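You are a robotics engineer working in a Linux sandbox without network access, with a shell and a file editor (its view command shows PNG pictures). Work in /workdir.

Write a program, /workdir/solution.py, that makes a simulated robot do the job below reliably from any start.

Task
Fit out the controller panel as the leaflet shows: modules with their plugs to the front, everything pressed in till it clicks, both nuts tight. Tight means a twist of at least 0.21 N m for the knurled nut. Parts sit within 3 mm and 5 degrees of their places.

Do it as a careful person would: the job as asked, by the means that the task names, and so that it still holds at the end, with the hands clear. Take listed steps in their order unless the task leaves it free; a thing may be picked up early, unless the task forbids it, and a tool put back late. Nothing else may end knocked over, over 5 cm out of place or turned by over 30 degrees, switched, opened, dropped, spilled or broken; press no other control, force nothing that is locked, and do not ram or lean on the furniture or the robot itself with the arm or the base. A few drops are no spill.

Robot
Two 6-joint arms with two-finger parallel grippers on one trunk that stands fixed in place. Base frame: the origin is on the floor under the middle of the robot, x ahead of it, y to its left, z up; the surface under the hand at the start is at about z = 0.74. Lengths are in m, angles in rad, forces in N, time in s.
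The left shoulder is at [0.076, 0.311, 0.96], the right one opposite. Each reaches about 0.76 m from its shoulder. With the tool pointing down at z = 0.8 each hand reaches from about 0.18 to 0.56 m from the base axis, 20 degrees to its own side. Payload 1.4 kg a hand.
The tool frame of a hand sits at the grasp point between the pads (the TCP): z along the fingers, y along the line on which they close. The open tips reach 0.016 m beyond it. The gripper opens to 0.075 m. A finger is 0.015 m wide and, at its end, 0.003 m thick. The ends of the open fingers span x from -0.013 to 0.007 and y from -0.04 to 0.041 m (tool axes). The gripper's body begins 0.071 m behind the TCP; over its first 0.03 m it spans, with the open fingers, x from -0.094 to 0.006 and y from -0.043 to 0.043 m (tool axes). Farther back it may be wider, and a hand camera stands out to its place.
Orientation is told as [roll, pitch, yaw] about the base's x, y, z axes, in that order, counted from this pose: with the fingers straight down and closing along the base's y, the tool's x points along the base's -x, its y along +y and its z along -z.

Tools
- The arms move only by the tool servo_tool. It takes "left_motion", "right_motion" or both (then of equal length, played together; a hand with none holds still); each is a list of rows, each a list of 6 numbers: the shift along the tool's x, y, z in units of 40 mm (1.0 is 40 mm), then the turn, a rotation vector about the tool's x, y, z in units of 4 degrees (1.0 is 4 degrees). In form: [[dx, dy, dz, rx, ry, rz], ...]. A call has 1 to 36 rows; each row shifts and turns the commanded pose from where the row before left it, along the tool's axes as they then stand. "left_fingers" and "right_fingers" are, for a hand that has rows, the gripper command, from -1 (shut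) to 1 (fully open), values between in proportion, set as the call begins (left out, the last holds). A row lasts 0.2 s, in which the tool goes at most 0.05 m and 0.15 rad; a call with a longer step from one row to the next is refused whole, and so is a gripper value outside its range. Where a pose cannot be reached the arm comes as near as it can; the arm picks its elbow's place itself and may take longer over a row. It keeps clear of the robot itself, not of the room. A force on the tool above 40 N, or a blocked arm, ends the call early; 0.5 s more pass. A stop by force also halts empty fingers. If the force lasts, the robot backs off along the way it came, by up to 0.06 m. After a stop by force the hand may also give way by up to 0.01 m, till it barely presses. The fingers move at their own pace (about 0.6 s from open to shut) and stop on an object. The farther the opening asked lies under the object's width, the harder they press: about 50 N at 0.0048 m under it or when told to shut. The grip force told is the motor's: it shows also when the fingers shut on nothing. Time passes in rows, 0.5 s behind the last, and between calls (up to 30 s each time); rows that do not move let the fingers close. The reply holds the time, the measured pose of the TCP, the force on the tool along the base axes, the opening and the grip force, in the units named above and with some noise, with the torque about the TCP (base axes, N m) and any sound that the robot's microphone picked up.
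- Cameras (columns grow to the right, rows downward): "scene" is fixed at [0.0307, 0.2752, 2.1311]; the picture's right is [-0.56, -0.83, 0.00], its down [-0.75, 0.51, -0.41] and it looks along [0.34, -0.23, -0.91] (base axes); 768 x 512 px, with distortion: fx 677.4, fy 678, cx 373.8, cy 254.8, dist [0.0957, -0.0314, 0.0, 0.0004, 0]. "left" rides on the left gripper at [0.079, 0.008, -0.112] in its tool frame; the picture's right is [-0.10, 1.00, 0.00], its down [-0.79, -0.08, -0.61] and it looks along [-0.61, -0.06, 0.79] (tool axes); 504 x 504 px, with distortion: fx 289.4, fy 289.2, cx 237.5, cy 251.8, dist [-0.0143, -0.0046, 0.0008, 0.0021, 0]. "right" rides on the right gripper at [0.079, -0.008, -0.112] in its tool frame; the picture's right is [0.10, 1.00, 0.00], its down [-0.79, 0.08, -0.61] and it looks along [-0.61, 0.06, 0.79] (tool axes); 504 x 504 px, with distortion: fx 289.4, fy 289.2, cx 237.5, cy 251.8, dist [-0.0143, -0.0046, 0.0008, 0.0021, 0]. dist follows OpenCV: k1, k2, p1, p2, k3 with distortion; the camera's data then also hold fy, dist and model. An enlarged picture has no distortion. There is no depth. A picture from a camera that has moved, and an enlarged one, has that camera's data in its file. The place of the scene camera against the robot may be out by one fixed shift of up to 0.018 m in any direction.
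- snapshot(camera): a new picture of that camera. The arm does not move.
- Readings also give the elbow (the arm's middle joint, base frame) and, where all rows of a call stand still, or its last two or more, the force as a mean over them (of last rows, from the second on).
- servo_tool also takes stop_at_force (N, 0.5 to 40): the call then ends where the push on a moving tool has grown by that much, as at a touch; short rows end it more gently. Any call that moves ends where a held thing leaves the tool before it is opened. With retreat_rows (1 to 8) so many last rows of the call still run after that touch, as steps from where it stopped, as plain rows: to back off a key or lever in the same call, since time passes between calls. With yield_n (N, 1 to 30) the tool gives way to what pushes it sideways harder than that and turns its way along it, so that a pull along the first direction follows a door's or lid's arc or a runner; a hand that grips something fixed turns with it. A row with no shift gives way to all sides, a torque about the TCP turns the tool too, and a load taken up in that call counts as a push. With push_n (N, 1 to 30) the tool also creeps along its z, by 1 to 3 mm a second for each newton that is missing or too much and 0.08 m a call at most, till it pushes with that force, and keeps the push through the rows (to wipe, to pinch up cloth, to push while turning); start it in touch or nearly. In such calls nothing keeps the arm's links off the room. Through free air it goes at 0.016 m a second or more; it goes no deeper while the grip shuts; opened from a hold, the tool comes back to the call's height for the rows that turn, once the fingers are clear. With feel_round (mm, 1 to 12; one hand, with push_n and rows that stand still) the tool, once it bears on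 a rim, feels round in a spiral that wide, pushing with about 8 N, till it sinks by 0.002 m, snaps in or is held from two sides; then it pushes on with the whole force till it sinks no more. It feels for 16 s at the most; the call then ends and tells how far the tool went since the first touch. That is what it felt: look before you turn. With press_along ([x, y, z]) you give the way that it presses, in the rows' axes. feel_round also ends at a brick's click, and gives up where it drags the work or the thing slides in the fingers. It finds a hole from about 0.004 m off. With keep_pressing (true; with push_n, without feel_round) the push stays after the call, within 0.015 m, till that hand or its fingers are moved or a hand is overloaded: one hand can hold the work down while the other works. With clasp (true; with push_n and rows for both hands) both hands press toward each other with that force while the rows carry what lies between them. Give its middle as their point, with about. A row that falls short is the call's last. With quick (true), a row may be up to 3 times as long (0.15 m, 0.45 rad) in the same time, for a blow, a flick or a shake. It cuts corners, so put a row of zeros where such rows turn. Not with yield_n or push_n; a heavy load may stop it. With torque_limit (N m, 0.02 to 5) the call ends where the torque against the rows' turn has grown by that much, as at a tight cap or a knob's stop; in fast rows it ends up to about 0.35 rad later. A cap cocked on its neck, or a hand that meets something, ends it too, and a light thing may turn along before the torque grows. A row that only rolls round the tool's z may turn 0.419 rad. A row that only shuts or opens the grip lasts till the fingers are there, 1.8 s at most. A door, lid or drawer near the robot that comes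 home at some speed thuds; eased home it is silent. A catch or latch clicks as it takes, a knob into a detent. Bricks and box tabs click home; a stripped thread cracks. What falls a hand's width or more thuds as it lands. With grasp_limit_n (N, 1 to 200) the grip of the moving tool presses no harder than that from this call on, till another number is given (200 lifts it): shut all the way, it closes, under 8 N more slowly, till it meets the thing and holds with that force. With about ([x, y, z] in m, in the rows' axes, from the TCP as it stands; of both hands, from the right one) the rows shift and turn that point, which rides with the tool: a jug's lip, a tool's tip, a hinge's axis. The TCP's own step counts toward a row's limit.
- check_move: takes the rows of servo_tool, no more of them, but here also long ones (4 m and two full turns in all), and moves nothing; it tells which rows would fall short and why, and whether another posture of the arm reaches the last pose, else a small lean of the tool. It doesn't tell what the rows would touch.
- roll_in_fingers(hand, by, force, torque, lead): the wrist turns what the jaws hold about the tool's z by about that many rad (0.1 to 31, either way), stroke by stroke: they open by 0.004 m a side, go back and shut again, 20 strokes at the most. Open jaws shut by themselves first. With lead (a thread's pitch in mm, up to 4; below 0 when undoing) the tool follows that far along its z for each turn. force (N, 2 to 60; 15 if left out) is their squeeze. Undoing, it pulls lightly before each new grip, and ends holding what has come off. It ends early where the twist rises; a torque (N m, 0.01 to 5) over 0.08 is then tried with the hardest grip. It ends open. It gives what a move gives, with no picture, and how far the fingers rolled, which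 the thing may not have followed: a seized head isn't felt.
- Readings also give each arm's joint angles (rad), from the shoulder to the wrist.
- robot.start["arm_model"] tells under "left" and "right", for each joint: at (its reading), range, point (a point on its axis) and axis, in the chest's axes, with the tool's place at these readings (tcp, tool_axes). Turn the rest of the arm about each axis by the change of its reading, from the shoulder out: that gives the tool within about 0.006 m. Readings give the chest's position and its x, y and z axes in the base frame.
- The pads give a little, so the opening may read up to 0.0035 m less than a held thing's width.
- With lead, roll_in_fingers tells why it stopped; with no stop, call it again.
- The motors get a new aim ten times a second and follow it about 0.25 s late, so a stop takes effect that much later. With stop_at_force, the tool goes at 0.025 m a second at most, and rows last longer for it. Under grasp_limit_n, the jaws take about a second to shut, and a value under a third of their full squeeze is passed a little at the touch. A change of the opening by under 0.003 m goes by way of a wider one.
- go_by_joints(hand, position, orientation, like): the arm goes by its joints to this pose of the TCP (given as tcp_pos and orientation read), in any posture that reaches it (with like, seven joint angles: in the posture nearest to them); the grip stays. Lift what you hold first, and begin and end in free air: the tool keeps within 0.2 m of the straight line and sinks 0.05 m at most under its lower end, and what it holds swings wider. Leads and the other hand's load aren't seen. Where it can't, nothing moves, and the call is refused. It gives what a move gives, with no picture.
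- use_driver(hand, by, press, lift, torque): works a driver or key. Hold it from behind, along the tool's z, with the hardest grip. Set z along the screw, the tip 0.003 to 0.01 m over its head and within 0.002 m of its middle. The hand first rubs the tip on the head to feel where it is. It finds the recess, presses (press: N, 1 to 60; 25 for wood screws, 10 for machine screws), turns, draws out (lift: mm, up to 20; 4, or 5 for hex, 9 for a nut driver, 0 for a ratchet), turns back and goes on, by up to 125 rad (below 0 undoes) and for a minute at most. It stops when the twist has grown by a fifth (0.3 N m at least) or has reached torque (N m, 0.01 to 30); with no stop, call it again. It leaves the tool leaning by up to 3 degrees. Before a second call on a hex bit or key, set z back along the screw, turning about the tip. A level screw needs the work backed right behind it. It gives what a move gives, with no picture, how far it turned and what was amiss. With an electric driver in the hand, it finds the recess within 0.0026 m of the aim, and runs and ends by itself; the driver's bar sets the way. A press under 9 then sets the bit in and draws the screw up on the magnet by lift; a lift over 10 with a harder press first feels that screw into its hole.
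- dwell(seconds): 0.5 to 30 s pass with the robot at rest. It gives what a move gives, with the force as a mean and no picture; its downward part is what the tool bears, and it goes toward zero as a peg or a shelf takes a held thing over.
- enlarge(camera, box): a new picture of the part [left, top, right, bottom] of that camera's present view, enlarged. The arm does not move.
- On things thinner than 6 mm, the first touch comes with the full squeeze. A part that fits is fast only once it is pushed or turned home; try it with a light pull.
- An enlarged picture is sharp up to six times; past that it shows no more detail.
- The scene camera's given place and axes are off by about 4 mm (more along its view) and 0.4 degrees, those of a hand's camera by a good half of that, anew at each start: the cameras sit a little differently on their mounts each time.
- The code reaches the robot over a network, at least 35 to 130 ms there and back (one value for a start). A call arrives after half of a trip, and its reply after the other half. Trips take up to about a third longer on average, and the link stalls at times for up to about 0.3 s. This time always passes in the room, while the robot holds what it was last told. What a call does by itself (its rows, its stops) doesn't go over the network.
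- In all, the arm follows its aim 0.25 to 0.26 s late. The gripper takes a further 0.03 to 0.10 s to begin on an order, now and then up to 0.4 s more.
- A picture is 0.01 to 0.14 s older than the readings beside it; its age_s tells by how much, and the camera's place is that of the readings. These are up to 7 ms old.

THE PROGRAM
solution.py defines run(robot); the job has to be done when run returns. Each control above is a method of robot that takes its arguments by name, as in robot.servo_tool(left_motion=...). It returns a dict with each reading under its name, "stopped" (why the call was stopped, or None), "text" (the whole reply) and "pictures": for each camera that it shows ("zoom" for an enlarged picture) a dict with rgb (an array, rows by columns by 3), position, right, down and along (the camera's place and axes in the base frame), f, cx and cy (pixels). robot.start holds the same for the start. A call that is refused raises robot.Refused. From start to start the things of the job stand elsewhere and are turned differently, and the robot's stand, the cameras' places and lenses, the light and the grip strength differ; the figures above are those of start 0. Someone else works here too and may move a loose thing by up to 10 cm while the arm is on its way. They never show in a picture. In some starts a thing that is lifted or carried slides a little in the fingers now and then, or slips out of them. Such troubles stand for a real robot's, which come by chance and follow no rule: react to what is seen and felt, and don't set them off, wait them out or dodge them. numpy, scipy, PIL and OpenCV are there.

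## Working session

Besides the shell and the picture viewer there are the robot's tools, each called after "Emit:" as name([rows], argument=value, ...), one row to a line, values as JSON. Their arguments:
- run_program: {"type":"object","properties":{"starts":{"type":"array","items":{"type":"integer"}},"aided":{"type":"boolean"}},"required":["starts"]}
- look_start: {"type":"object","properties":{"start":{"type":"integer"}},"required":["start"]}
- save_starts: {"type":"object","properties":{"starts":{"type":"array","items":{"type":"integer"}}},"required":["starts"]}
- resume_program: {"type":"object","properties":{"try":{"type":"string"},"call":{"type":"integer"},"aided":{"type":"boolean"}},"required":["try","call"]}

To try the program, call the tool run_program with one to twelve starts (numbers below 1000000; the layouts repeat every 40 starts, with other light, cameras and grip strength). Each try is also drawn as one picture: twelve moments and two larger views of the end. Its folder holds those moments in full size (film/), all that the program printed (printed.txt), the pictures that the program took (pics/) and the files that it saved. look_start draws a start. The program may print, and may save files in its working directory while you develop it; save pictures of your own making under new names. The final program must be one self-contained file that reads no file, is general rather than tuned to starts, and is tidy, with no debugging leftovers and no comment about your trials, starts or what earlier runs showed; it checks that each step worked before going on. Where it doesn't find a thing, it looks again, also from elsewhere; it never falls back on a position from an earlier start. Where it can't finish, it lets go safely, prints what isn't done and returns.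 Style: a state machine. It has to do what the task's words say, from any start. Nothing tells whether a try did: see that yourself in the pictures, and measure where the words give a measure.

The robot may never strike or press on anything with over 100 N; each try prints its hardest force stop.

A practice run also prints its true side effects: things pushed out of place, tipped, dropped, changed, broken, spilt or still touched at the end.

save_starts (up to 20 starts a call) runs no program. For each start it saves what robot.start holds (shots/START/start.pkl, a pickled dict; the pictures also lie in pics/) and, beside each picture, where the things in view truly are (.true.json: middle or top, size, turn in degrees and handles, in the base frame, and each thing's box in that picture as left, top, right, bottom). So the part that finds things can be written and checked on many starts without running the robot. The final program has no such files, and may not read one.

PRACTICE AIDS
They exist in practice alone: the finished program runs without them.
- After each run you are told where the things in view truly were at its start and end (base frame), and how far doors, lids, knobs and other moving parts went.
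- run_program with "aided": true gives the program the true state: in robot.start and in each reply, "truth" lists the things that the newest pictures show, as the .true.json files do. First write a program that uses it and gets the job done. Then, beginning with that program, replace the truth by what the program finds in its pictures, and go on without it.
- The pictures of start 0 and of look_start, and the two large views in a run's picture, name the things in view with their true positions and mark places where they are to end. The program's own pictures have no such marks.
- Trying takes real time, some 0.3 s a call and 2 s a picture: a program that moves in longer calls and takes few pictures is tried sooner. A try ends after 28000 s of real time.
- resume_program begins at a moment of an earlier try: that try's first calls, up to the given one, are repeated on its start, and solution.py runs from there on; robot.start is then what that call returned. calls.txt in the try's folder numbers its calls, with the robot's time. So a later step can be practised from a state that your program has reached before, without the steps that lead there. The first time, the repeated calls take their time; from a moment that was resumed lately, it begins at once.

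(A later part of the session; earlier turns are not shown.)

```bash
cd /workdir && ls && wc -l src/*.py && cat src/h_job.py
```

```text
an10.py
an11.py
an12.py
an13.py
an14.py
an15.py
an16.py
an17.py
an18.py
an19.py
an2.py
an20.py
an21.py
an22.py
an23.py
an24.py
an25.py
an26.py
an3.py
an4.py
an5.py
an6.py
an7.py
an8.py
an9.py
ana1.py
at1.py
at2.py
at3.py
at4.py
at5.py
at6.py
ba0.py
ba1.py
ba2.py
ba3.py
bal.py
build.py
dev.py
devtail.py
e1.py
e2.py
e3.py
e4.py
ed.py
fake.py
feas.py
fing0.py
fing1.py
kin.py
lg.sh
lib0.py
lib1.py
mont.py
ov.py
p1.py
pics
plan.py
plan_f.py
plan_keep.py
plot.py
pm0.py
pm1.py
pm2.py
pm3.py
pw.py
q1.py
q2.py
q3.py
q4.py
q5.py
q6.py
q7.py
raw.py
runs
sd0.py
sd1.py
sd2.py
seq.py
shots
show.sh
sid.py
sid2.py
solution.py
src
src_011
src_013
src_014
src_016
src_017
src_018
start0
starts.py
sv.py
sv2.py
t1.py
t10.py
t11.py
t12.py
t13.py
t14.py
t2.py
t3.py
t4.py
t5.py
t6.py
t7.py
t8.py
t9.py
tb.py
v
x1.py
x2.py
x3.py
xcommon.py
   125 src/a_geo.py
   366 src/b_vis.py
   253 src/c_parts.py
   283 src/d_arm.py
   338 src/e_hand.py
   186 src/f_find.py
   354 src/g_plan.py
   676 src/h_job.py
  2581 total


# ---------------------------------------------------------------- the job

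FOUND = 0.56
CLICK_FORCES = (16, 20, 24)
TOP_GRIP = 6.5
AWKWARD = 6.0


class Job:
    """The state machine. Each state is a method that does one step, checks it and gives the next state."""

    def __init__(self, robot):
        self.robot = robot
        self.panel = Thing("panel", panel_shape())
        self.parts = parts_list(self.panel)
        self.waiting = list(self.parts)
        self.done = []
        self.fixtures = [Thing("plug rack", rack_shape(192, 9)), Thing("fuse rack", rack_shape(114, 14)),
                         Thing("rest", rest_shape())]
        self.things = [self.panel] + self.fixtures + self.waiting
        self.hands = [Hand(robot, side, self.things) for side in HANDS]
        self.scene_fix = np.eye(4)
        self.ghosts = []
        self.failures = []
        self.tugs = []
        self.tries = collections.Counter()
        self.part = self.hand = self.planner = self.move = self.origin = None
        self.descent = self.miss = self.tug = self.strokes = self.heights = None
        self.inspected = False

    def run(self):
        state = self.survey
        while state is not None:
            self.tries[state.__name__] += 1
            if self.tries[state.__name__] > (80 if state in (self.land, self.adjust, self.push, self.screw) else 12):
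                state = self.finish
            try:
                state = state()
            except (Trouble, self.robot.Refused) as trouble:
                print(f"{state.__name__}: {trouble}")
                state = None if state == self.finish else self.recover

    # ------------------------------------------------------------ looking

    def scene_view(self):
        """The scene camera's view of the work area, sharpened by enlarged pictures, with both arms out of the way."""
        for hand in self.hands:
            hand.park()
        whole = Picture(self.robot.snapshot(camera="scene")["pictures"]["scene"])
        pixels = whole.project([(x, y, TABLE_Z + 0.02) for x in (0.31, 0.83) for y in (-0.48, 0.48)])
        low, high = pixels.min(0).clip(0, whole.size), pixels.max(0).clip(0, whole.size)
        size = whole.size * whole.focal[0] * 0.75 * MM / np.linalg.norm(whole.eye - (0.57, 0, TABLE_Z))
        counts = np.ceil((high - low) / (0.9 * size)).astype(int)
        pictures = [whole]
        for corner in itertools.product(*map(np.linspace, low, high - size, counts)):
            reply = self.robot.enlarge(camera="scene", box=[int(v) for v in np.r_[corner, corner + size]])
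            pictures.append(Picture(reply["pictures"]["zoom"]))
        for picture in pictures:
            picture.pose = self.scene_fix @ picture.pose
        return Overview(pictures)

    def search_for(self, things, view, doubt, ghosts=()):
        """Searches a view for the things, the larger and the brighter ones first, and notes those that it shows."""
        order = ["module", "rack", "bar", "relay", "fuse", "plug", "nut", "rest"]
        old = {thing: thing.pose for thing in things}
        for thing in things:
            thing.pose = None
        for thing in sorted(things, key=lambda thing: (order.index(thing.name.split()[-1]), "white" not in thing.name)):
            fit = search(view, thing, [other for other in self.things if other.pose is not None] + list(ghosts))
            lenience = 0.04 * min(self.tries["find"], 3) * (old[thing] is None)
            if fit.score > (FOUND - lenience if thing.loose else 0.35):
                thing.lies(fit.pose, fit.doubt + doubt)
        for kind in (MODULE, PLUG):
            self.tell_grey_from_white([part for part in self.waiting if part in things and part.pose is not None
                                       and part.kind is kind and part.colour in ("grey", "white")], view)
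        for thing, pose in old.items():
            if thing.pose is None and pose is not None and not any(
                    other.pose is not None and other.loose and np.linalg.norm(other.pose[:3, 3] - pose[:3, 3]) < 15 * MM
                    for other in self.things):
                thing.pose = pose

    @staticmethod
    def tell_grey_from_white(pair, view):
        if len(pair) == 2:
            grey, white = (view.lightness(part.shape, part.pose) for part in pair)
            if grey > 1.1 * white > 20:
                pair[0].pose, pair[1].pose = pair[1].pose, pair[0].pose

    def search_by_hand(self, hand, point):
        """Looks down on a point of the table with a hand's camera and searches there for what is missing."""
        self.use(hand)
        picture = hand.look_at(np.asarray(point))
        hand.sight(self.panel, picture)
        picture.pose = hand.pose @ hand.mount
        missing = [thing for thing in self.things if thing.pose is None]
        self.search_for(missing, Overview([picture]), doubt_of((6, 6, 1), (0.5, 0.5, 2)))
        return picture

    def use(self, hand):
        self.hand = hand
        for other in self.hands:
            if other is not hand:
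                other.park()

    def survey(self):
        """Finds the panel, and by it how the scene camera truly stands, and then all other things."""
        view = self.scene_view()
        fit = search(view, self.panel, [])
        if fit.score < 0.45:
            return self.survey_by_hand
        seen = fit_pose([view], self.panel.shape, fit.pose, doubt_of((10, 10, 12), (0.5, 0.5, 1)), (), (7, 4, 3, 3)).pose
        self.panel.lies(frame((*seen[:2, 3], TABLE_Z)) @ yawed(yaw_of(seen)), doubt_of(0.15, 0.07))
        self.scene_fix = self.panel.pose @ inv(seen)
        view.pose = self.scene_fix @ view.pose
        for things in (self.things[1:], [part for part in self.waiting if part.kind is BAR]):
            self.search_for(things, view, doubt_of((2.5, 2.5, 0.3), (0.3, 0.3, 2)))
        return self.calibrate

    def survey_by_hand(self):
        """Looks for the panel with the hands' cameras, where the scene camera doesn't show it."""
        for hand, y in itertools.product(self.hands, (0.05, 0.25)):
            self.use(hand)
            fit = search(Overview([hand.look_at(np.array([0.55, y * hand.way]))]), self.panel, [])
            if fit.score > 0.4:
                self.panel.lies(frame((*fit.pose[:2, 3], TABLE_Z)) @ yawed(yaw_of(fit.pose)), doubt_of(0.15, 0.07))
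                return self.calibrate
        return self.finish

    def calibrate(self):
        """Lets each hand learn how its camera sits and how far its arm is out, by looking at the panel."""
        for hand in self.hands:
            self.use(hand)
            hand.calibrate()
            seen = 0
            for x, y, z, lean in ((-105, 100, 190, 10), (-25, 30, 140, 35)):
                hand.travel(self.panel.pose @ shift(x, y * hand.way, z) @ leaning(0, lean * DEG), FULL_OPENING, 3)
                seen += hand.sight(self.panel, hand.picture())
            if not seen:
                return self.survey
        return self.tour

    def find(self):
        """Looks for all waiting parts anew with the scene camera."""
        self.search_for(list(self.waiting), self.scene_view(), doubt_of((3, 3, 0.3), (0.3, 0.3, 2)), self.ghosts)
        return self.tour

    def tour(self):
        """Goes over the table with the hands' cameras for as long as a part is missing."""
        spots = [(0.52, 0.32), (0.68, 0.3), (0.55, 0.03), (0.36, 0.12), (0.36, 0.42)]
        aside = turned_about(UP, 2.4 * self.tries["tour"], np.array([0.03, 0, 0]))[:2]
        for (x, y), hand in itertools.product(spots, self.hands):
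            if all(part.pose is not None for part in self.waiting):
                break
            self.search_by_hand(hand, (x, y * hand.way) + aside)
        return self.choose

    def look_around(self):
        """The part isn't where it was known to be: looks for it around there, on the table and up on the panel."""
        hand, part = self.hand, self.part
        ghost = Thing("ghost", part.shape, True).lies(part.pose)
        part.pose = None
        picture = self.search_by_hand(hand, ghost.pose[:2, 3])
        if np.linalg.norm(ghost.pose[:2, 3] - part.goal[:2, 3]) < 25 * MM:
            fit = hand.find(part, picture, ghost.pose, doubt_of(5, 5), ghost.pose[:3, 3])
            if fit.score > PLAIN:
                part.lies(fit.pose, fit.doubt + doubt_of(2, 1))
        if part.pose is not None:
            return self.choose
        self.ghosts = self.ghosts[-3:] + [ghost]
        return self.find

    # ------------------------------------------------------------ choosing

    def choose(self):
        """Takes up the next part in the leaflet's order; of two like parts, the one that is easier to get."""
        if any(hand.popped for hand in self.hands):
            return self.inspect
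        if not self.waiting:
            return self.finish
        if self.waiting[0].kind is BAR and not self.inspected:
            return self.inspect
        self.part = part = self.waiting[0]
        twin = next((other for other in self.waiting[1:] if other.name == part.name and other.pose is not None), None)
        if twin is not None:
            efforts = []
            for _ in range(2):
                efforts.append(self.effort(part))
                self.swap(part, twin)
            if efforts[1] < efforts[0] or part.pose is None:
                self.swap(part, twin)
        return self.find if part.pose is None else self.way_home() or self.plan

    def effort(self, part):
        if part.pose is not None and np.linalg.norm(part.pose[:2, 3] - part.goal[:2, 3]) < 10 * MM:
            return 0.0
        move = None if part.pose is None else self.plan_for(part).next_move()
        return np.inf if move is None else move.cost

    def way_home(self):
        """The state that brings the part home if it already stands in its place."""
        if self.part.started and self.tries["press"] < 6:
            return self.reach_nut if self.part.kind is NUT else self.press
        return None

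    @staticmethod
    def swap(part, twin):
        part.pose, part.doubt, twin.pose, twin.doubt = twin.pose, twin.doubt, part.pose, part.doubt

    def plan_for(self, part, things=None):
        return Planner(self.hands, part, self.things if things is None else things, self.failures)

    def plan(self):
        """Finds a move for the next part. Where that is awkward, the bar is pulled nearer or room is made first."""
        self.part = part = self.waiting[0]
        self.planner = self.plan_for(part)
        self.move = move = self.planner.next_move()
        in_vain = [tug for tug in self.tugs if np.linalg.norm(gap(tug.origin, part.pose)[:3]) < 12 * MM
                   and abs(tilt_of(tug.origin) - tilt_of(part.pose)) < ASLANT]
        if part.kind is BAR and (move is None or self.hard_to_grip(move) and len(in_vain) < 2 and len(self.tugs) < 8):
            self.tug = Drag(self.hands, part, self.things, in_vain)
            if np.isfinite(self.tug.cost):
                return self.drag
        if move is None or move.cost > AWKWARD and self.tries["set_down"] < 3:
            self.make_room(np.inf if move is None else move.cost)
        return self.find if self.move is None else self.approach

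    def hard_to_grip(self, move):
        """Whether the bar doesn't lie flat, or the fingers would have to turn it far where they have little hold."""
        bar = self.part
        return tilt_of(bar.pose) > ASLANT or move.skew > 20 * DEG and (bar.on_table or len(self.failures) > 2)

    def make_room(self, cost):
        """Where a much easier move is barred by loose parts, plans to take the worst of these out of the way."""
        easy = self.plan_for(self.part, [thing for thing in self.things if not thing.loose]).next_move()
        if easy is None or easy.cost > cost - 2.5:
            return
        least = self.plan_for(self.part, []).hindrance(easy)
        harms = {other: self.plan_for(self.part, [other]).hindrance(easy) - least
                 for other in self.waiting[1:] if other.pose is not None}
        for other in sorted((other for other in harms if harms[other] > 0.8), key=harms.get, reverse=True):
            planner = self.plan_for(other)
            move = planner.move_aside()
            if move is not None and move.cost < cost + 3:
                self.part, self.planner, self.move = other, planner, move
                return

    def drag(self):
        """Pulls the bar nearer or pushes it over."""
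        hand, part, tug = self.tug.hand, self.part, self.tug
        self.use(hand)
        hand.travel(tug.start(32), 0)
        self.origin = part.pose
        for height in (12, 2 * tug.hooked):
            if not hand.sight(part, hand.picture()):
                return self.look_around
            if self.has_moved(10, 8):
                return self.plan
            hand.glide([tug.start(height)], 0.25)
        self.tugs.append(tug)
        tug.run()
        hand.lift(35)
        self.failures.clear()
        return self.look_around

    # ------------------------------------------------------------ picking up

    def above(self, height):
        """The tool's pose for the planned grip, raised till the fingertips are so many mm over the part."""
        pose = self.part.footing @ self.move.entry
        top = apply(self.part.pose, self.part.shape.corners)[:, 2].max()
        return raised(pose, top + height * MM - apply(pose, PAD * MM)[:, 2].min())

    def approach(self):
        """Goes over the part and makes sure that it is still there."""
        hand, part, move = self.move.hand, self.part, self.move
        self.use(hand)
        openings = np.minimum(move.span + np.array([18, 13, 8]), FULL_OPENING)
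        costs = strain(hand, np.array([part.footing @ move.entry] * 3), openings, self.planner.terrain)
        hand.travel(self.above(25), openings[np.argmin(costs + [0, 0.3, 1])])
        self.origin = part.pose
        if not hand.sight(part, hand.picture()):
< truncated lines 410-493 >
...step in steps])
        costs = (self.planner.terrain.crowding(poses, part.shape.skin) + [0, 0.3, 0.3, 1.2, 1.8]
                 + lenient_strain(hand, poses @ inv(hand.hold), round(hand.opening), self.planner.terrain))
        hand.travel(poses[costs.argmin()] @ inv(hand.hold))
        picture, hold = hand.picture(), hand.hold
        seen = hand.search_load(picture, 2)
        if not (hand.sight(self.panel, picture, point) and seen):
            return self.back_off
        if np.linalg.norm(gap(hold, hand.hold)[3:]) > 6 * DEG:
            return self.carry
        hand.glide([self.over_seat(15) @ inv(hand.hold)], 0.3)
        picture = hand.close_up(part, hand.pose @ hand.hold, part.goal)
        hand.sight(self.panel, picture, point)
        hand.sight_load(picture, 1, 1)
        self.descent = Descent(hand, self.over_seat(0) @ inv(hand.hold), point)
        return self.land

    def sunk(self, miss):
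        """How many mm the part is in at such a miss; for the bar, at its higher end."""
        return -miss[2] / MM - BAR_HOLE * abs(miss[3]) * (self.part.kind is BAR)

    def land(self):
        """Lands the part lightly on its socket and looks whether it is in, or near enough to be pushed in."""
        kind, descent = self.part.kind, self.descent
        descent.run()
        pose = self.hand.load_in_place()
        if pose is None:
            return self.back_off
        self.miss = gap(self.over_seat(0), pose)
        if np.linalg.norm(self.miss[:2]) > 12 * MM or self.miss[2] > 10 * MM:
            return self.back_off
        if kind is NUT:
            return self.push if self.sunk(self.miss) > 2.5 else self.adjust
        aside = np.abs(self.miss[:2] - descent.spot).max() / MM + abs(self.miss[5]) * BAR_HOLE * (kind is BAR)
        return self.push if self.sunk(self.miss) > 1.5 or aside < 1.5 + 0.1 * descent.runs else self.adjust

    def adjust(self):
        if self.descent.runs >= (12 if self.part.kind is NUT else 8):
            return self.back_off
        self.descent.take_out(self.miss)
        return self.land

    def back_off(self):
        """Lifts the part off to begin again, every other time with a new grip."""
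        self.hand.relax()
        self.hand.lift(25)
        return self.hover if self.tries["back_off"] % 2 else self.set_down

    def push(self):
        """Pushes the part in, harder and with a wiggle if need be. One that came in aslant only goes partway."""
        hand, kind, descent = self.hand, self.part.kind, self.descent
        aslant = tilt_of(self.move.target) > 1 * DEG
        if kind is BAR:
            forces, depth, enough, least = (6, 7), kind.touch, 14, 9
        elif kind is NUT:
            forces, depth, enough, least = (5, 5), kind.touch - kind.catch, 7, 4.5
        elif aslant:
            forces, depth, enough, least = (7, 8), kind.touch - kind.catch, 3, 2.5
        else:
            forces, depth, enough, least = CLICK_FORCES, kind.touch, np.inf, min(3.5, kind.touch - kind.catch - 0.3)
        aside = self.miss[:2] - descent.spot
        sunk = self.sunk(self.miss)
        for i, force in enumerate(forces):
            if sunk > 1.5:
                step, steer = -UP * (depth - 2) * MM, (0, 0)
            else:
                step, steer = np.zeros(3), -2 * aside / max(np.linalg.norm(aside), 1 * MM)
            descent.press(force, step, steer, 1.5 * (i > 0), 0.15 * (i > 0 and kind is BAR))
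            if hand.heard("snap"):
                return self.let_go
            pose = hand.load_in_place()
            miss = self.miss if pose is None else gap(self.over_seat(0), pose)
            if np.linalg.norm(miss[:2]) > 8 * MM:
                return self.back_off
            sunk = sunk if pose is None else self.sunk(miss)
            if sunk > enough or i > 0 and sunk < least:
                break
        if sunk < least:
            return self.adjust
        return self.regrip if aslant else self.let_go

    def regrip(self):
        """Takes the module that stands aslant in its bay by its very top, where the fingers clear its neighbour."""
        hand, part = self.hand, self.part
        hand.relax()
        part.lies(hand.pose @ hand.hold, doubt_of(2, 2))
        goal = hand.pose
        hand.release(5)
        for look in range(4):
            excess, goal_excess = ((part.kind.height - TOP_GRIP) * MM - apply(inv(part.pose) @ pose, PAD * MM)[:, 2].min()
                                   for pose in (hand.pose, goal))
            if look and abs(excess) < 1.2 * MM:
                break
            hand.glide([frame(part.pose[:3, 2] * goal_excess) @ goal], 0.2)
            picture = hand.close_up(part, part.pose)
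            fit = hand.find(part, picture, part.pose, doubt_of(2, 2), hand.pose[:3, 3])
            part.pose = fit.pose if fit.score > SEEN else part.pose
        hand.send(hand.aim, 0, still=2)
        if abs(hand.opening - self.move.width + 1) > 3:
            hand.grip(self.move.width + 5)
            hand.lift(25)
            return self.check
        hand.load, hand.hold = part, inv(hand.pose) @ part.pose
        picture = hand.close_up(part, part.pose, part.goal)
        hand.sight(self.panel, picture, part.goal[:3, 3])
        hand.sight_load(picture, 2, 2)
        self.move.target = part.goal
        self.miss = gap(self.over_seat(0), hand.pose @ hand.hold)
        self.descent = Descent(hand, self.over_seat(0) @ inv(hand.hold), self.over_seat(0)[:3, 3])
        return self.push

    def let_go(self):
        """Opens the fingers and lifts them off; beside a module's neighbour, no wider than need be."""
        hand, part = self.hand, self.part
        hand.relax()
        part.lies(hand.pose @ hand.hold, doubt_of(2, 2))
        if part.kind is MODULE:
            hand.release(3.5, -part.goal[:3, 1] * MM)
        else:
            hand.release(5)
        hand.lift(32)
        return self.reach_nut if part.kind is NUT else self.check

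    def check(self):
        """Looks whether the part sits in its place, and whether it has clicked."""
        hand, part = self.hand, self.part
        seat = part.nearest_seat(part.pose)
        picture = hand.close_up(part, seat, raised(seat, 10 * MM))
        hand.sight(self.panel, picture, seat[:3, 3])
        clicked = hand.heard("snap")
        shares = (0,) if clicked else (0, 0.5, 1) if part.kind is BAR else (0.8,)
        fit = max((hand.find(part, picture, between(seat, part.pose, share), doubt_of((1, 1, 3), 2), seat[:3, 3])
                   for share in shares), key=lambda fit: fit.score)
        if fit.score < (PLAIN if part.kind is BAR else SEEN):
            return self.fitted if clicked else self.look_around
        part.pose = fit.pose
        off = part.off_seat(fit.pose)
        if not part.started:
            return self.fitted if clicked and off[2] < 4.5 * MM else self.plan
        level = part.kind is BAR and tilt_of(fit.pose) < 1.5 * DEG
        if clicked or off[2] < 1.5 * MM and (level or self.tries["press"] >= 3):
            return self.fitted
        return self.way_home() or self.plan

    def press(self):
        """Presses a part home that stands in its place. The fingertips stand apart on it, so that it can't rock."""
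        part = self.part
        length, width, _ = np.ptp(part.shape.solids[0][2], axis=0) / MM
        opening = max(width - 11, 0)
        spot = np.array([np.clip(70 * part.pose[2, 0], -length / 5, length / 5), 0, part.kind.height]) * MM
        top = apply(part.pose, spot)
        righting = (apply(part.nearest_seat(part.pose), spot) - top) * (1, 1, 0)
        tools = [leaning(yaw_of(self.panel.pose) + yaw * DEG, lean * DEG)
                 for yaw in range(-30, 31, 15) for lean in range(10, 61, 5)]
        poses = np.array([frame(top) @ shift(*-apply(tool, FINGER_TIP)) @ tool for tool in tools])
        terrain = Terrain([thing for thing in self.things if thing is not part])
        costs = [strain(hand, raised(poses, 2 * MM), opening, terrain) + (hand is not self.hand)
                 + 3 * poses[:, 2, 2] + np.abs(poses[:, 0, 1]) for hand in self.hands]
        if not np.isfinite(costs).any():
            return self.plan
        side, best = np.unravel_index(np.argmin(costs), np.shape(costs))
        hand = self.hands[side]
        self.use(hand)
        hand.travel(raised(poses[best], 16 * MM), opening)
        hand.sight(self.panel, hand.picture(), top)
        descent = Descent(hand, poses[best], top)
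        hand.sounds.clear()
        descent.run()
        for i, force in enumerate((8, 8) if part.kind is BAR else CLICK_FORCES[:2]):
            if not hand.heard("snap"):
                descent.press(force, 0.6 * righting, wiggle=1.5 * i)
        hand.relax()
        hand.glide([raised(hand.pose, 20 * MM)], 0.4, 40)
        return self.check

    # ------------------------------------------------------------ the nuts

    def measure_nut(self):
        """How many mm the nut stands over its seat; None where it isn't seen on its stud."""
        hand, part = self.hand, self.part
        picture = hand.close_up(part, part.pose, part.goal)
        hand.sight(self.panel, picture, part.pose[:3, 3])
        fit = hand.find(part, picture, part.pose, doubt_of((0.7, 0.7, 2.5), 1), part.pose[:3, 3])
        if fit.score < 0.8 * SEEN:
            return None
        part.pose = raised(part.goal, fit.pose[2, 3] - part.goal[2, 3])
        return (part.pose[2, 3] - part.goal[2, 3]) / MM

    def reach_nut(self):
        """Brings the open fingers around the nut on its stud."""
        part = self.part
        part.lies(raised(part.goal, np.clip(part.pose[2, 3] - part.goal[2, 3], 0, NUT.catch * MM)), doubt_of(2, 2))
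        self.strokes = Strokes(self.hands, part, Terrain([thing for thing in self.things if thing is not part]))
        self.use(self.strokes.hand)
        self.hand.travel(self.strokes.start(NUT.catch + 22), Strokes.OPENING)
        height = self.measure_nut()
        if height is None:
            return self.look_around
        self.hand.glide([self.strokes.start(height + 6)], 0.3)
        self.hand.sight(self.panel, self.hand.close_up(part, part.pose), part.pose[:3, 3])
        self.hand.glide([self.strokes.start(height)], 0.2)
        self.heights = [height]
        return self.screw

    def screw(self):
        """Gives the nut a stroke and watches it sink."""
        heights = self.heights
        self.strokes.line_up(heights[-1])
        self.strokes.turn(heights[-1])
        self.strokes.go_back(heights[-1])
        height = self.measure_nut()
        if height is None:
            self.hand.lift(30)
            return self.reach_nut
        heights.append(height)
        return self.tighten if len(heights) > 2 and heights[-3] - height < 0.4 and height < 1.5 else self.screw

    def tighten(self):
        """Twists the nut tight; screws on where it turns out not to be down yet."""
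        height = self.heights[-1]
        self.strokes.line_up(height)
        if not self.strokes.tighten():
            self.strokes.go_back(height)
            return self.screw
        self.hand.grip(Strokes.OPENING)
        self.hand.lift(40)
        return self.fitted

    def fitted(self):
        """Counts the part as one with the panel from now on."""
        self.done.append(self.part)
        self.assemble(self.done)
        self.waiting.remove(self.part)
        self.things.remove(self.part)
        self.tries.clear()
        self.failures.clear()
        return self.choose

    def assemble(self, parts):
        self.panel.shape = functools.reduce(lambda shape, part: shape.joined(part.shape, part.seat), parts,
                                            panel_shape())

    def inspect(self):
        """Looks over the parts that have clicked in, and puts those that have come loose back on the list."""
        self.inspected = not any(part.kind.foot for part in self.waiting)
        plugged = [part.colour for part in self.done if part.kind is PLUG]
        bare = [part for part in self.done if not (part.kind is MODULE and part.colour in plugged)]
        for row in filter(None, ([part for part in bare if part.kind is kind] for kind in (MODULE, PLUG, RELAY, FUSE))):
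            aside = np.mean([part.seat[1, 3] for part in row]) / MM
            hand = self.hands[0 if aside > -10 else 1]
            self.use(hand)
            hand.travel(self.panel.pose @ shift(-90, aside, 135) @ leaning(0, 20 * DEG), FULL_OPENING, 3)
            hand.sight(self.panel, hand.picture())
            for part in row:
                self.assemble([other for other in self.done if other is not part])
                if not self.still_home(part):
                    self.done.remove(part)
                    self.things.append(part)
                    self.waiting = sorted(self.waiting + [part], key=self.parts.index)
                self.assemble(self.done)
        for hand in self.hands:
            hand.popped = False
        return self.choose

    def still_home(self, part):
        """Whether a part is still pressed in; if not, notes where it is."""
        hand, seat = self.hand, part.goal
        picture = hand.close_up(part, seat, raised(seat, 10 * MM))
        hand.sight(self.panel, picture, seat[:3, 3])
        fit = hand.find(part, picture, raised(seat, 1.5 * MM), doubt_of((0.7, 0.7, 3), 1.5), seat[:3, 3])
        part.lies(fit.pose if fit.score > SEEN else None, doubt_of(2, 2))
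        return fit.count < 30 or fit.score > 0.3 and (fit.score < SEEN or part.off_seat(fit.pose)[2] < 2.6 * MM)

    # ------------------------------------------------------------ trouble and the end

    def recover(self):
        """After a move was cut short or the load was lost: backs off upward and carries on from there."""
        hand = self.hand
        if hand is None or self.panel.pose is None:
            return self.survey
        if hand.load and hand.heard("snap"):
            return self.let_go
        opening = None if hand.load else min(hand.opening + 8, FULL_OPENING)
        if hand.overstretched:
            hand.fold_back()
        hand.send(hand.q + hand.lag[:, 0], opening, grasp_limit_n=200)
        hand.glide([hand.aloft(raised(hand.pose, 20 * MM))], 0.5)
        if hand.load:
            return self.carry
        lying = self.part in self.waiting and self.part.pose is not None and not self.part.started
        return self.look_around if lying else self.choose

    def finish(self):
        """Tells what isn't done, puts down what a hand still holds and takes both hands away."""
        if self.waiting:
            print("Not done:", ", ".join(part.name for part in self.waiting))
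        else:
            print("The panel is fitted out.")
        with contextlib.suppress(Trouble):
            if self.hand is not None and self.hand.load:
                self.set_down()
        for hand in self.hands:
            if hand.parked:
                continue
            hand.release(8)
            hand.park()


def run(robot):
    Job(robot).run()
```

```bash
cd /workdir && cat src/e_hand.py
```

```text
# ---------------------------------------------------------------- the hands

CLEAR_Z = TABLE_Z + 0.125
SEEN, PLAIN = 0.55, 0.75
ASLANT = 15 * DEG


class Hand(Arm):
    """An arm with its gripper and its camera, among the things on the table."""

    def __init__(self, robot, side, things):
        super().__init__(robot, side)
        self.things = things
        self.way = 1 if side == "left" else -1
        self.lens = Picture(robot.start["pictures"][side])
        self.mount = inv(self.chain.pose(self.q)) @ self.lens.pose
        self.load = self.hold = None
        self.parked = False

    # ------------------------------------------------------------ seeing

    def picture(self, points=None, margin=22):
        """A picture from the hand's camera: the whole view, or enlarged around the points."""
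        if points is None:
            return Picture(self.robot.snapshot(camera=self.side)["pictures"][self.side], self.pose @ self.mount)
        self.lens.pose = self.pose @ self.mount
        pixels = self.lens.project(points)
        low, high = pixels.min(0) - margin, pixels.max(0) + margin
        side = np.clip((high - low).max(), 110, self.lens.size.min())
        corner = np.clip((low + high - side) / 2, 0, self.lens.size - side)
        reply = self.robot.enlarge(camera=self.side, box=[int(v) for v in np.r_[corner, corner + side]])
        return Picture(reply["pictures"]["zoom"], self.pose @ self.mount, np.sqrt(self.lens.size.min() / side))

    def close_up(self, part, *poses):
        return self.picture(np.vstack([apply(pose, part.shape.corners) for pose in poses]), 40)

    def calibrate(self):
        """Finds how the camera truly sits on the hand from its view of the fingers."""
        doubt = doubt_of(2.5, 0.25)
        for opening in (FULL_OPENING, 30):
            self.grip(opening)
            edges = finger_edges(self.opening * MM)
            picture = self.picture(apply(self.pose, edges.table[:, :3]), 10)
            picture.pose = self.mount
            fit = find_pose([picture], edges, np.eye(4), doubt, picture.eye, good=1)
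            if fit.score > SEEN:
                self.mount, doubt = inv(fit.pose) @ self.mount, fit.doubt + doubt_of(0.2, 0.02)

    def in_front(self, thing, error):
        """What may hide a part of the thing from the camera, to which the table seems moved by an error."""
        pose = self.pose
        others = [(gripper_shape(round(self.opening), False), pose, 0.6 * MM)]
        for other in self.things:
            if other is self.load and other is not thing:
                others.append((other.shape, pose @ self.hold, 0.8 * MM))
            elif other is not thing and other.pose is not None:
                others.append((other.shape, error @ other.pose, min(3 * MM, np.sqrt(other.doubt[0, 0])) - 0.2 * MM))
        return others

    def find(self, thing, picture, guess, doubt, point, error=np.eye(4)):
        picture.pose = self.pose @ self.mount
        return find_pose([picture], thing.shape, guess, doubt, point, self.in_front(thing, error))

    def sight(self, thing, picture, point=None):
        """Looks for a thing near its known pose and learns from it where the thing and the hand are."""
        point = thing.pose[:3, 3] if point is None else point
        doubt = self.doubt_at(point) + thing.doubt
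        fit = self.find(thing, picture, thing.pose, doubt, point)
        if fit.score < SEEN and not thing.loose:
            fit = self.find(thing, picture, thing.pose, 6 * doubt, point)
        if fit.score < SEEN:
            return False
        miss = gap_at(thing.pose, fit.pose, point)
        surprise = miss @ np.linalg.solve(doubt + fit.doubt, miss) / 25
        if surprise > 1 and thing.loose:
            thing.doubt = thing.doubt + np.outer(miss, miss)
        elif surprise > 1:
            self.doubt[:6, :6] += np.diag([2e-3, 3e-3, 3e-3, 9e-3, 6e-3, 6e-3]) ** 2 * min(surprise, 6)
        self.correct(thing, fit, point)
        return True

    def other_way_up(self, part, picture, pose):
        """A pose with the part another way up or round, if one fits the picture plainly better than this one."""
        picture.pose = self.pose @ self.mount
        middle = apply(pose, part.shape.solids[0][2].mean(0))
        fits = [fit_pose([picture], part.shape, pose @ flip, doubt_of(6, 3), self.in_front(part, np.eye(4)),
                         (14, 8, 4, 3), pivot=middle) for flip in lookalikes(part.kind)]
        merits = [fit.count * (fit.score - SEEN) for fit in fits]
        best = fits[np.argmax(merits)]
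        return best.pose if max(merits) > merits[0] + 12 and best.score > PLAIN else None

    def sight_closely(self, part):
        """Sights a part in a close picture, and makes sure which way up and which way round it lies."""
        picture = self.close_up(part, part.pose)
        seen = self.sight(part, picture)
        other = self.other_way_up(part, picture, part.pose)
        if other is not None:
            part.lies(other, doubt_of(2, 2))
        return seen or other is not None

    def sight_load(self, picture, slide, twist, error=np.eye(4), least=SEEN, rises=(0,)):
        """Finds how the load lies in the fingers, where it may have slid by so many mm and degrees.
        Where the opening is no wider than the load, its sides lie flat on the pads."""
        body = self.load.shape.solids[0][2]
        axis = self.hold[:3, np.abs(self.hold[1, :3]).argmax()]
        squaring = turn_between(axis * np.sign(axis[1]), np.eye(3)[1])
        flat = nudged(self.hold, np.r_[0, 0, 0, squaring], np.zeros(3))
        sides = apply(flat, body)[:, 1]
        pose = self.pose
        if self.opening < np.ptp(sides) / MM + 0.3 and (np.linalg.norm(squaring) < ASLANT or self.load.kind is not BAR):
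            hold = frame((0, -sides.mean(), 0)) @ flat
            doubt = doubt_of((slide, 0.6, slide), (0.7, twist, 0.7), pose[:3, :3])
        else:
            hold, doubt = self.hold, doubt_of((slide, 1.5, slide), 2 * twist, pose[:3, :3])
        fit = max((self.find(self.load, picture, raised(pose @ hold, rise * MM), doubt, pose[:3, 3], error)
                   for rise in rises), key=lambda fit: fit.score)
        if fit.score > least:
            self.hold = inv(pose) @ fit.pose
        return fit.score > least

    def search_load(self, picture, slide):
        """Finds the load in the fingers, also where it has slid far. The bar may have rolled, too."""
        if self.load.kind is not BAR:
            return self.sight_load(picture, slide, slide) or self.sight_load(picture, 8, 15)
        if self.sight_load(picture, slide, slide, least=PLAIN):
            return True
        rolled = self.other_way_up(self.load, picture, self.pose @ self.hold)
        if rolled is not None:
            self.hold = inv(self.pose) @ rolled
        return rolled is not None or self.sight_load(picture, 8, 15, rises=(-5, 0, 5, 10))

    @property
    def holds_firmly(self):
        """Whether the load lies squarely and deep enough in the fingers."""
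        lowest = apply(inv(self.hold), PAD * MM)[:, 2].min()
        return self.load.kind is not BAR or abs(self.hold[1, 2]) < ASLANT and lowest < (BAR.height - 4.5) * MM

    def load_in_place(self):
        """Where the load is against the panel, from one close picture; None if the picture doesn't show it."""
        part, panel = self.load, self.load.panel
        picture = self.close_up(part, self.pose @ self.hold, part.goal)
        fit = self.find(panel, picture, panel.pose, doubt_of(2, 0.6), part.goal[:3, 3])
        if fit.score < 0.75 * SEEN:
            return None
        error = fit.pose @ inv(panel.pose)
        if not self.sight_load(picture, 1, 1, error):
            self.sight_load(picture, 5, 8, error, 0.72)
        return inv(error) @ self.pose @ self.hold

    # ------------------------------------------------------------ moving

    def send(self, aims, opening=None, still=0, **options):
        self.parked = False
        super().send(aims, opening, still, **options)
        if self.load and ("left the tool" in self.stop or self.opening < 4):
            self.load = None
            raise Trouble("the part slipped out of the fingers")
        if self.stop:
            raise (Blocked if "blocked" in self.stop else Trouble)(self.stop)

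    def grip(self, opening, **options):
        self.send(self.aim, opening, still=1, **options)

    def lift(self, height, speed=0.4):
        self.glide([raised(self.pose, height * MM)], speed)

    def aloft(self, pose):
        """The pose, raised as far as needed for the gripper and its load to pass over all parts,
        and leaning farther where the arm would be too stretched up there."""
        points = gripper_shape(round(self.opening)).corners
        if self.load:
            points = np.vstack([points, apply(self.hold, self.load.shape.corners)])
        inward = unit(np.cross(UP, self.chain.points[0] - pose[:3, 3]))
        for lean in range(0, 31, 3):
            high = nudged(pose, np.r_[0, 0, 0, inward * lean * DEG])
            high = raised(high, max(0.0, CLEAR_Z - apply(high, points)[:, 2].min()))
            if self.postures(high)[2] > self.chain.straight + 0.35:
                break
        return high

    def travel(self, goal, opening=None, still=2):
        """Goes up and across, and then more slowly down to the goal."""
        first, last = self.aloft(self.pose), self.aloft(goal)
        ends = self.solve(np.array([first, last]))
        across = [self.aloft(self.pose_at(q, self.sense)) for q in np.linspace(*ends, 7)[1:-1]]
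        if last[2, 3] - goal[2, 3] < 15 * MM:
            self.glide([first] + across + [last, goal], opening=opening, still=still)
        else:
            self.glide([first] + across + [last], opening=opening)
            self.glide([goal], 0.6, still=still)

    def park(self):
        if not self.parked:
            self.travel(frame((0.2, 0.42 * self.way, 0.9)) @ leaning(0.9 * self.way, -10 * DEG), still=0)
            self.parked = True

    def look_at(self, point):
        """Goes to where the camera looks down on a point of the table; gives its picture."""
        outward = point[:2] - self.chain.points[0, :2]
        poses = np.array([frame((*(point[:2] - back * unit(outward)), height))
                          @ leaning(np.arctan2(outward[1], outward[0]), np.arctan2(back + 0.05, 0.33) - 32 * DEG)
                          for back, height in ((0.04, 0.92), (0.12, 0.92), (0.2, 0.91), (0.28, 0.9), (0.36, 0.89))])
        self.travel(poses[np.argmax(np.minimum(self.slack(poses), 0.15))], FULL_OPENING, still=3)
        return self.picture()

    def relax(self):
        """Takes the push off, so that nothing jumps when the fingers open."""
        rest = self.q + self.lag[:, 0]
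        self.send([(self.aim + rest) / 2, rest])

    def release(self, margin, step=(0, 0, 0)):
        """Opens the fingers by so many mm, while the tool gives way by a step."""
        self.load = None
        posture = self.q + np.linalg.solve(self.chain.jacobian(self.q, self.pose[:3, 3]), np.r_[step, 0, 0, 0])
        self.send(self.aims_for([posture]) if np.any(step) else self.aim, self.opening + margin, still=1)


class Descent:
    """A short way straight down onto a pose of the tool. It is run again and again in the same manner,
    so that the joints' friction errs alike each time and the miss that was seen can be taken out."""

    SPOTS = np.mgrid[-16:17, -16:17].transpose(1, 2, 0) * 0.25 * MM

    def __init__(self, hand, goal, point):
        self.hand, self.point = hand, point
        self.path = hand.solve(np.array([raised(goal, height * MM) for height in (14, 10, 6, 2, -2)]))
        self.jacobian = hand.chain.jacobian(self.path[-1], point)
        travel = self.path[-1] - self.path[0]
        leftward = self.jacobian[:2].T @ [np.sin(self.path[-1, 0]), np.cos(self.path[-1, 0])]
        way = np.sign(np.where(np.abs(travel) > 6e-3, travel, leftward + travel))
        rest, width = hand.lag.T
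        self.lead = self.friction = rest + width * way
        self.swing = way * (2 * width + np.where(np.abs(travel) > 6e-3, 0, 8e-3))
        self.runs = 0
        # For each spot near the goal, the odds that the hole is truly there; and the spot to try next.
        self.odds = np.exp(-(self.SPOTS ** 2 / (1.3 * MM, 0.9 * MM) / (2.6 * MM, 1.8 * MM)).sum(-1))
        self.spot = np.zeros(2)

    def pushing(self, force, torque=(0, 0, 0), step=(0, 0, 0)):
        """The aim at which the tool, moved on by a step, pushes with this force."""
        return (self.path[-1] + self.lead + np.linalg.solve(self.jacobian, np.r_[step, 0, 0, 0])
                + self.hand.bend(self.path[-1], force, self.point, torque))

    def run(self, force=3.0):
        hand, top = self.hand, self.path[0] + self.lead
        rising = [hand.q + hand.lag[:, 0], (hand.q + self.path[0]) / 2 + self.lead - 0.7 * self.swing]
        hand.send(rising[self.runs == 0:] + [top - self.swing, top - self.swing, top - self.swing / 3]
                  + list(self.path + self.lead) + [self.pushing(-share * force * UP) for share in (0.5, 1)])
        self.runs += 1

    def take_out(self, miss):
        """Notes that the part didn't go in at this miss, and aims the next run at the likeliest spot."""
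        self.odds *= 1 - 0.9 * np.exp(-(np.linalg.norm(self.SPOTS - miss[:2], axis=-1) / MM) ** 4)
        self.spot = self.SPOTS.reshape(-1, 2)[ndimage.gaussian_filter(self.odds, 2.5).argmax()]
        error = np.r_[miss[:2] - self.spot, 0, miss[3:]] * (0.9 if self.runs < 2 else 0.7)
        offset = self.jacobian @ (self.lead - self.friction) - error
        limit = np.repeat([14 * MM, 9 * DEG], 3)
        self.lead = self.friction + np.linalg.solve(self.jacobian, np.clip(offset, -limit, limit))

    def press(self, force, step, steer=(0, 0), wiggle=0.0, twist=0.0):
        """Pushes down with a force that swells and ebbs again, while the tool moves on by a step.
        It steers and wiggles sideways by so many newtons, and twists to and fro by so many newton metres."""
        swell = np.r_[0, 0.25, 0.5, 0.75, 0.95, [1, 0.92] * (4 if wiggle else 1), 1]
        aims = []
        for i, (grown, share) in enumerate(zip(swell, np.linspace(0, 1, len(swell)))):
            sway = wiggle * (share < 1) * np.array([np.sin(1.25 * i), 0.7 * np.sin(0.75 * i)])
            aims.append(self.pushing((*(np.multiply(steer, 1 - share) + sway), -4 - (force - 4) * grown),
                                     UP * twist * np.sin(0.9 * i) * (share < 1), np.multiply(step, min(1, i / 3))))
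        aims += [self.pushing(-ebb * UP, step=step) for ebb in np.linspace(force, 3, 4)[1:]]
        with contextlib.suppress(Blocked):
            self.hand.send(aims)


class Strokes:
    """Turns a nut by swinging the leaning gripper clockwise about its stud, over the widest free arc."""

    OPENING = 48
    TORQUE = 0.6

    def __init__(self, hands, nut, terrain):
        self.axis = nut.goal[:3, 3]
        arcs = []
        for hand, lean in itertools.product(hands, range(15, 46, 5)):
            tool = leaning(0, lean * DEG)
            x, _, z = apply(tool, PAD).T
            grip = shift(-x[np.abs(z - z.min() - 7) < 5].mean(), 0, 3.5 - z.min()) @ tool
            poses = np.array([nut.goal @ yawed(heading * DEG) @ grip for heading in np.arange(120, -121, -7.5)])
            free = np.isfinite(strain(hand, poses, self.OPENING, terrain)) & (hand.slack(raised(poses, 9 * MM)) > 0.14)
            runs = ndimage.label(free)[0]
            arc = poses[free & (runs == np.bincount(runs[free], minlength=1).argmax())]
            spare = max(0, len(arc) - 21) // 2
            arcs.append((len(arc) - 2 * spare - lean / 4, hand, arc[spare:len(arc) - spare]))
        _, self.hand, self.arc = max(arcs, key=lambda entry: entry[0])
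        self.lead = np.zeros(6)

    def start(self, height):
        return raised(self.arc[0], height * MM)

    def line_up(self, height):
        """Brings the open fingers to the start of the arc, unless they are there."""
        if np.linalg.norm(gap(self.hand.pose, self.start(height))[:3]) > 4.5 * MM:
            self.hand.glide([self.start(height)], 0.2)

    def turn(self, height):
        """One stroke on the nut at so many mm over its seat, with a grip that slips once the nut is down."""
        hand = self.hand
        postures = hand.solve(raised(self.arc[1:], height * MM))
        aims = hand.aims_for(postures) + [hand.bend(q, -1.5 * UP, self.axis) for q in postures]
        hand.send([hand.aim, *aims], 0, grasp_limit_n=12)

    def go_back(self, height):
        """Opens the fingers and swings them back to the start of the arc."""
        hand = self.hand
        done = 1 + int(np.argmin([np.linalg.norm(gap(pose, hand.pose)[3:]) for pose in self.arc]))
        back = [*raised(self.arc[:done][::-1], (height + 3) * MM), self.start(height + 1.5), self.start(height)]
        postures = hand.solve(np.array(back))
        aims = hand.aims_for(postures) + np.linspace(0, 1, len(back))[:, None] * self.lead
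        hand.send([hand.aim, *aims], self.OPENING, grasp_limit_n=200)
        self.lead = np.clip(self.lead + 0.6 * np.clip(postures[-1] - hand.q, -0.01, 0.01), -0.02, 0.02)

    def tighten(self):
        """Twists the nut with a firm grip and a set torque; tells whether it has come to stand against that."""
        hand = self.hand
        hand.send(hand.aim, 0, still=3)
        if hand.opening < 22:
            return False
        first, standing = hand.pose, 0
        while standing < 2 and gap(first, hand.pose)[5] > -45 * DEG:
            rest, width = hand.lag.T
            rates = np.linalg.solve(hand.chain.jacobian(hand.q, self.axis), np.r_[0, 0, 0, -UP])
            twist = hand.bend(hand.q, (0, 0, 0), self.axis, -self.TORQUE * UP)
            before = hand.pose
            hand.send([hand.q + rest + width * np.clip(rates / 0.15, -1, 1) + twist] * 2)
            standing = standing + 1 if gap(before, hand.pose)[5] > -1.0 * DEG else 0
        hand.relax()
        return standing == 2 and hand.opening > 22
```

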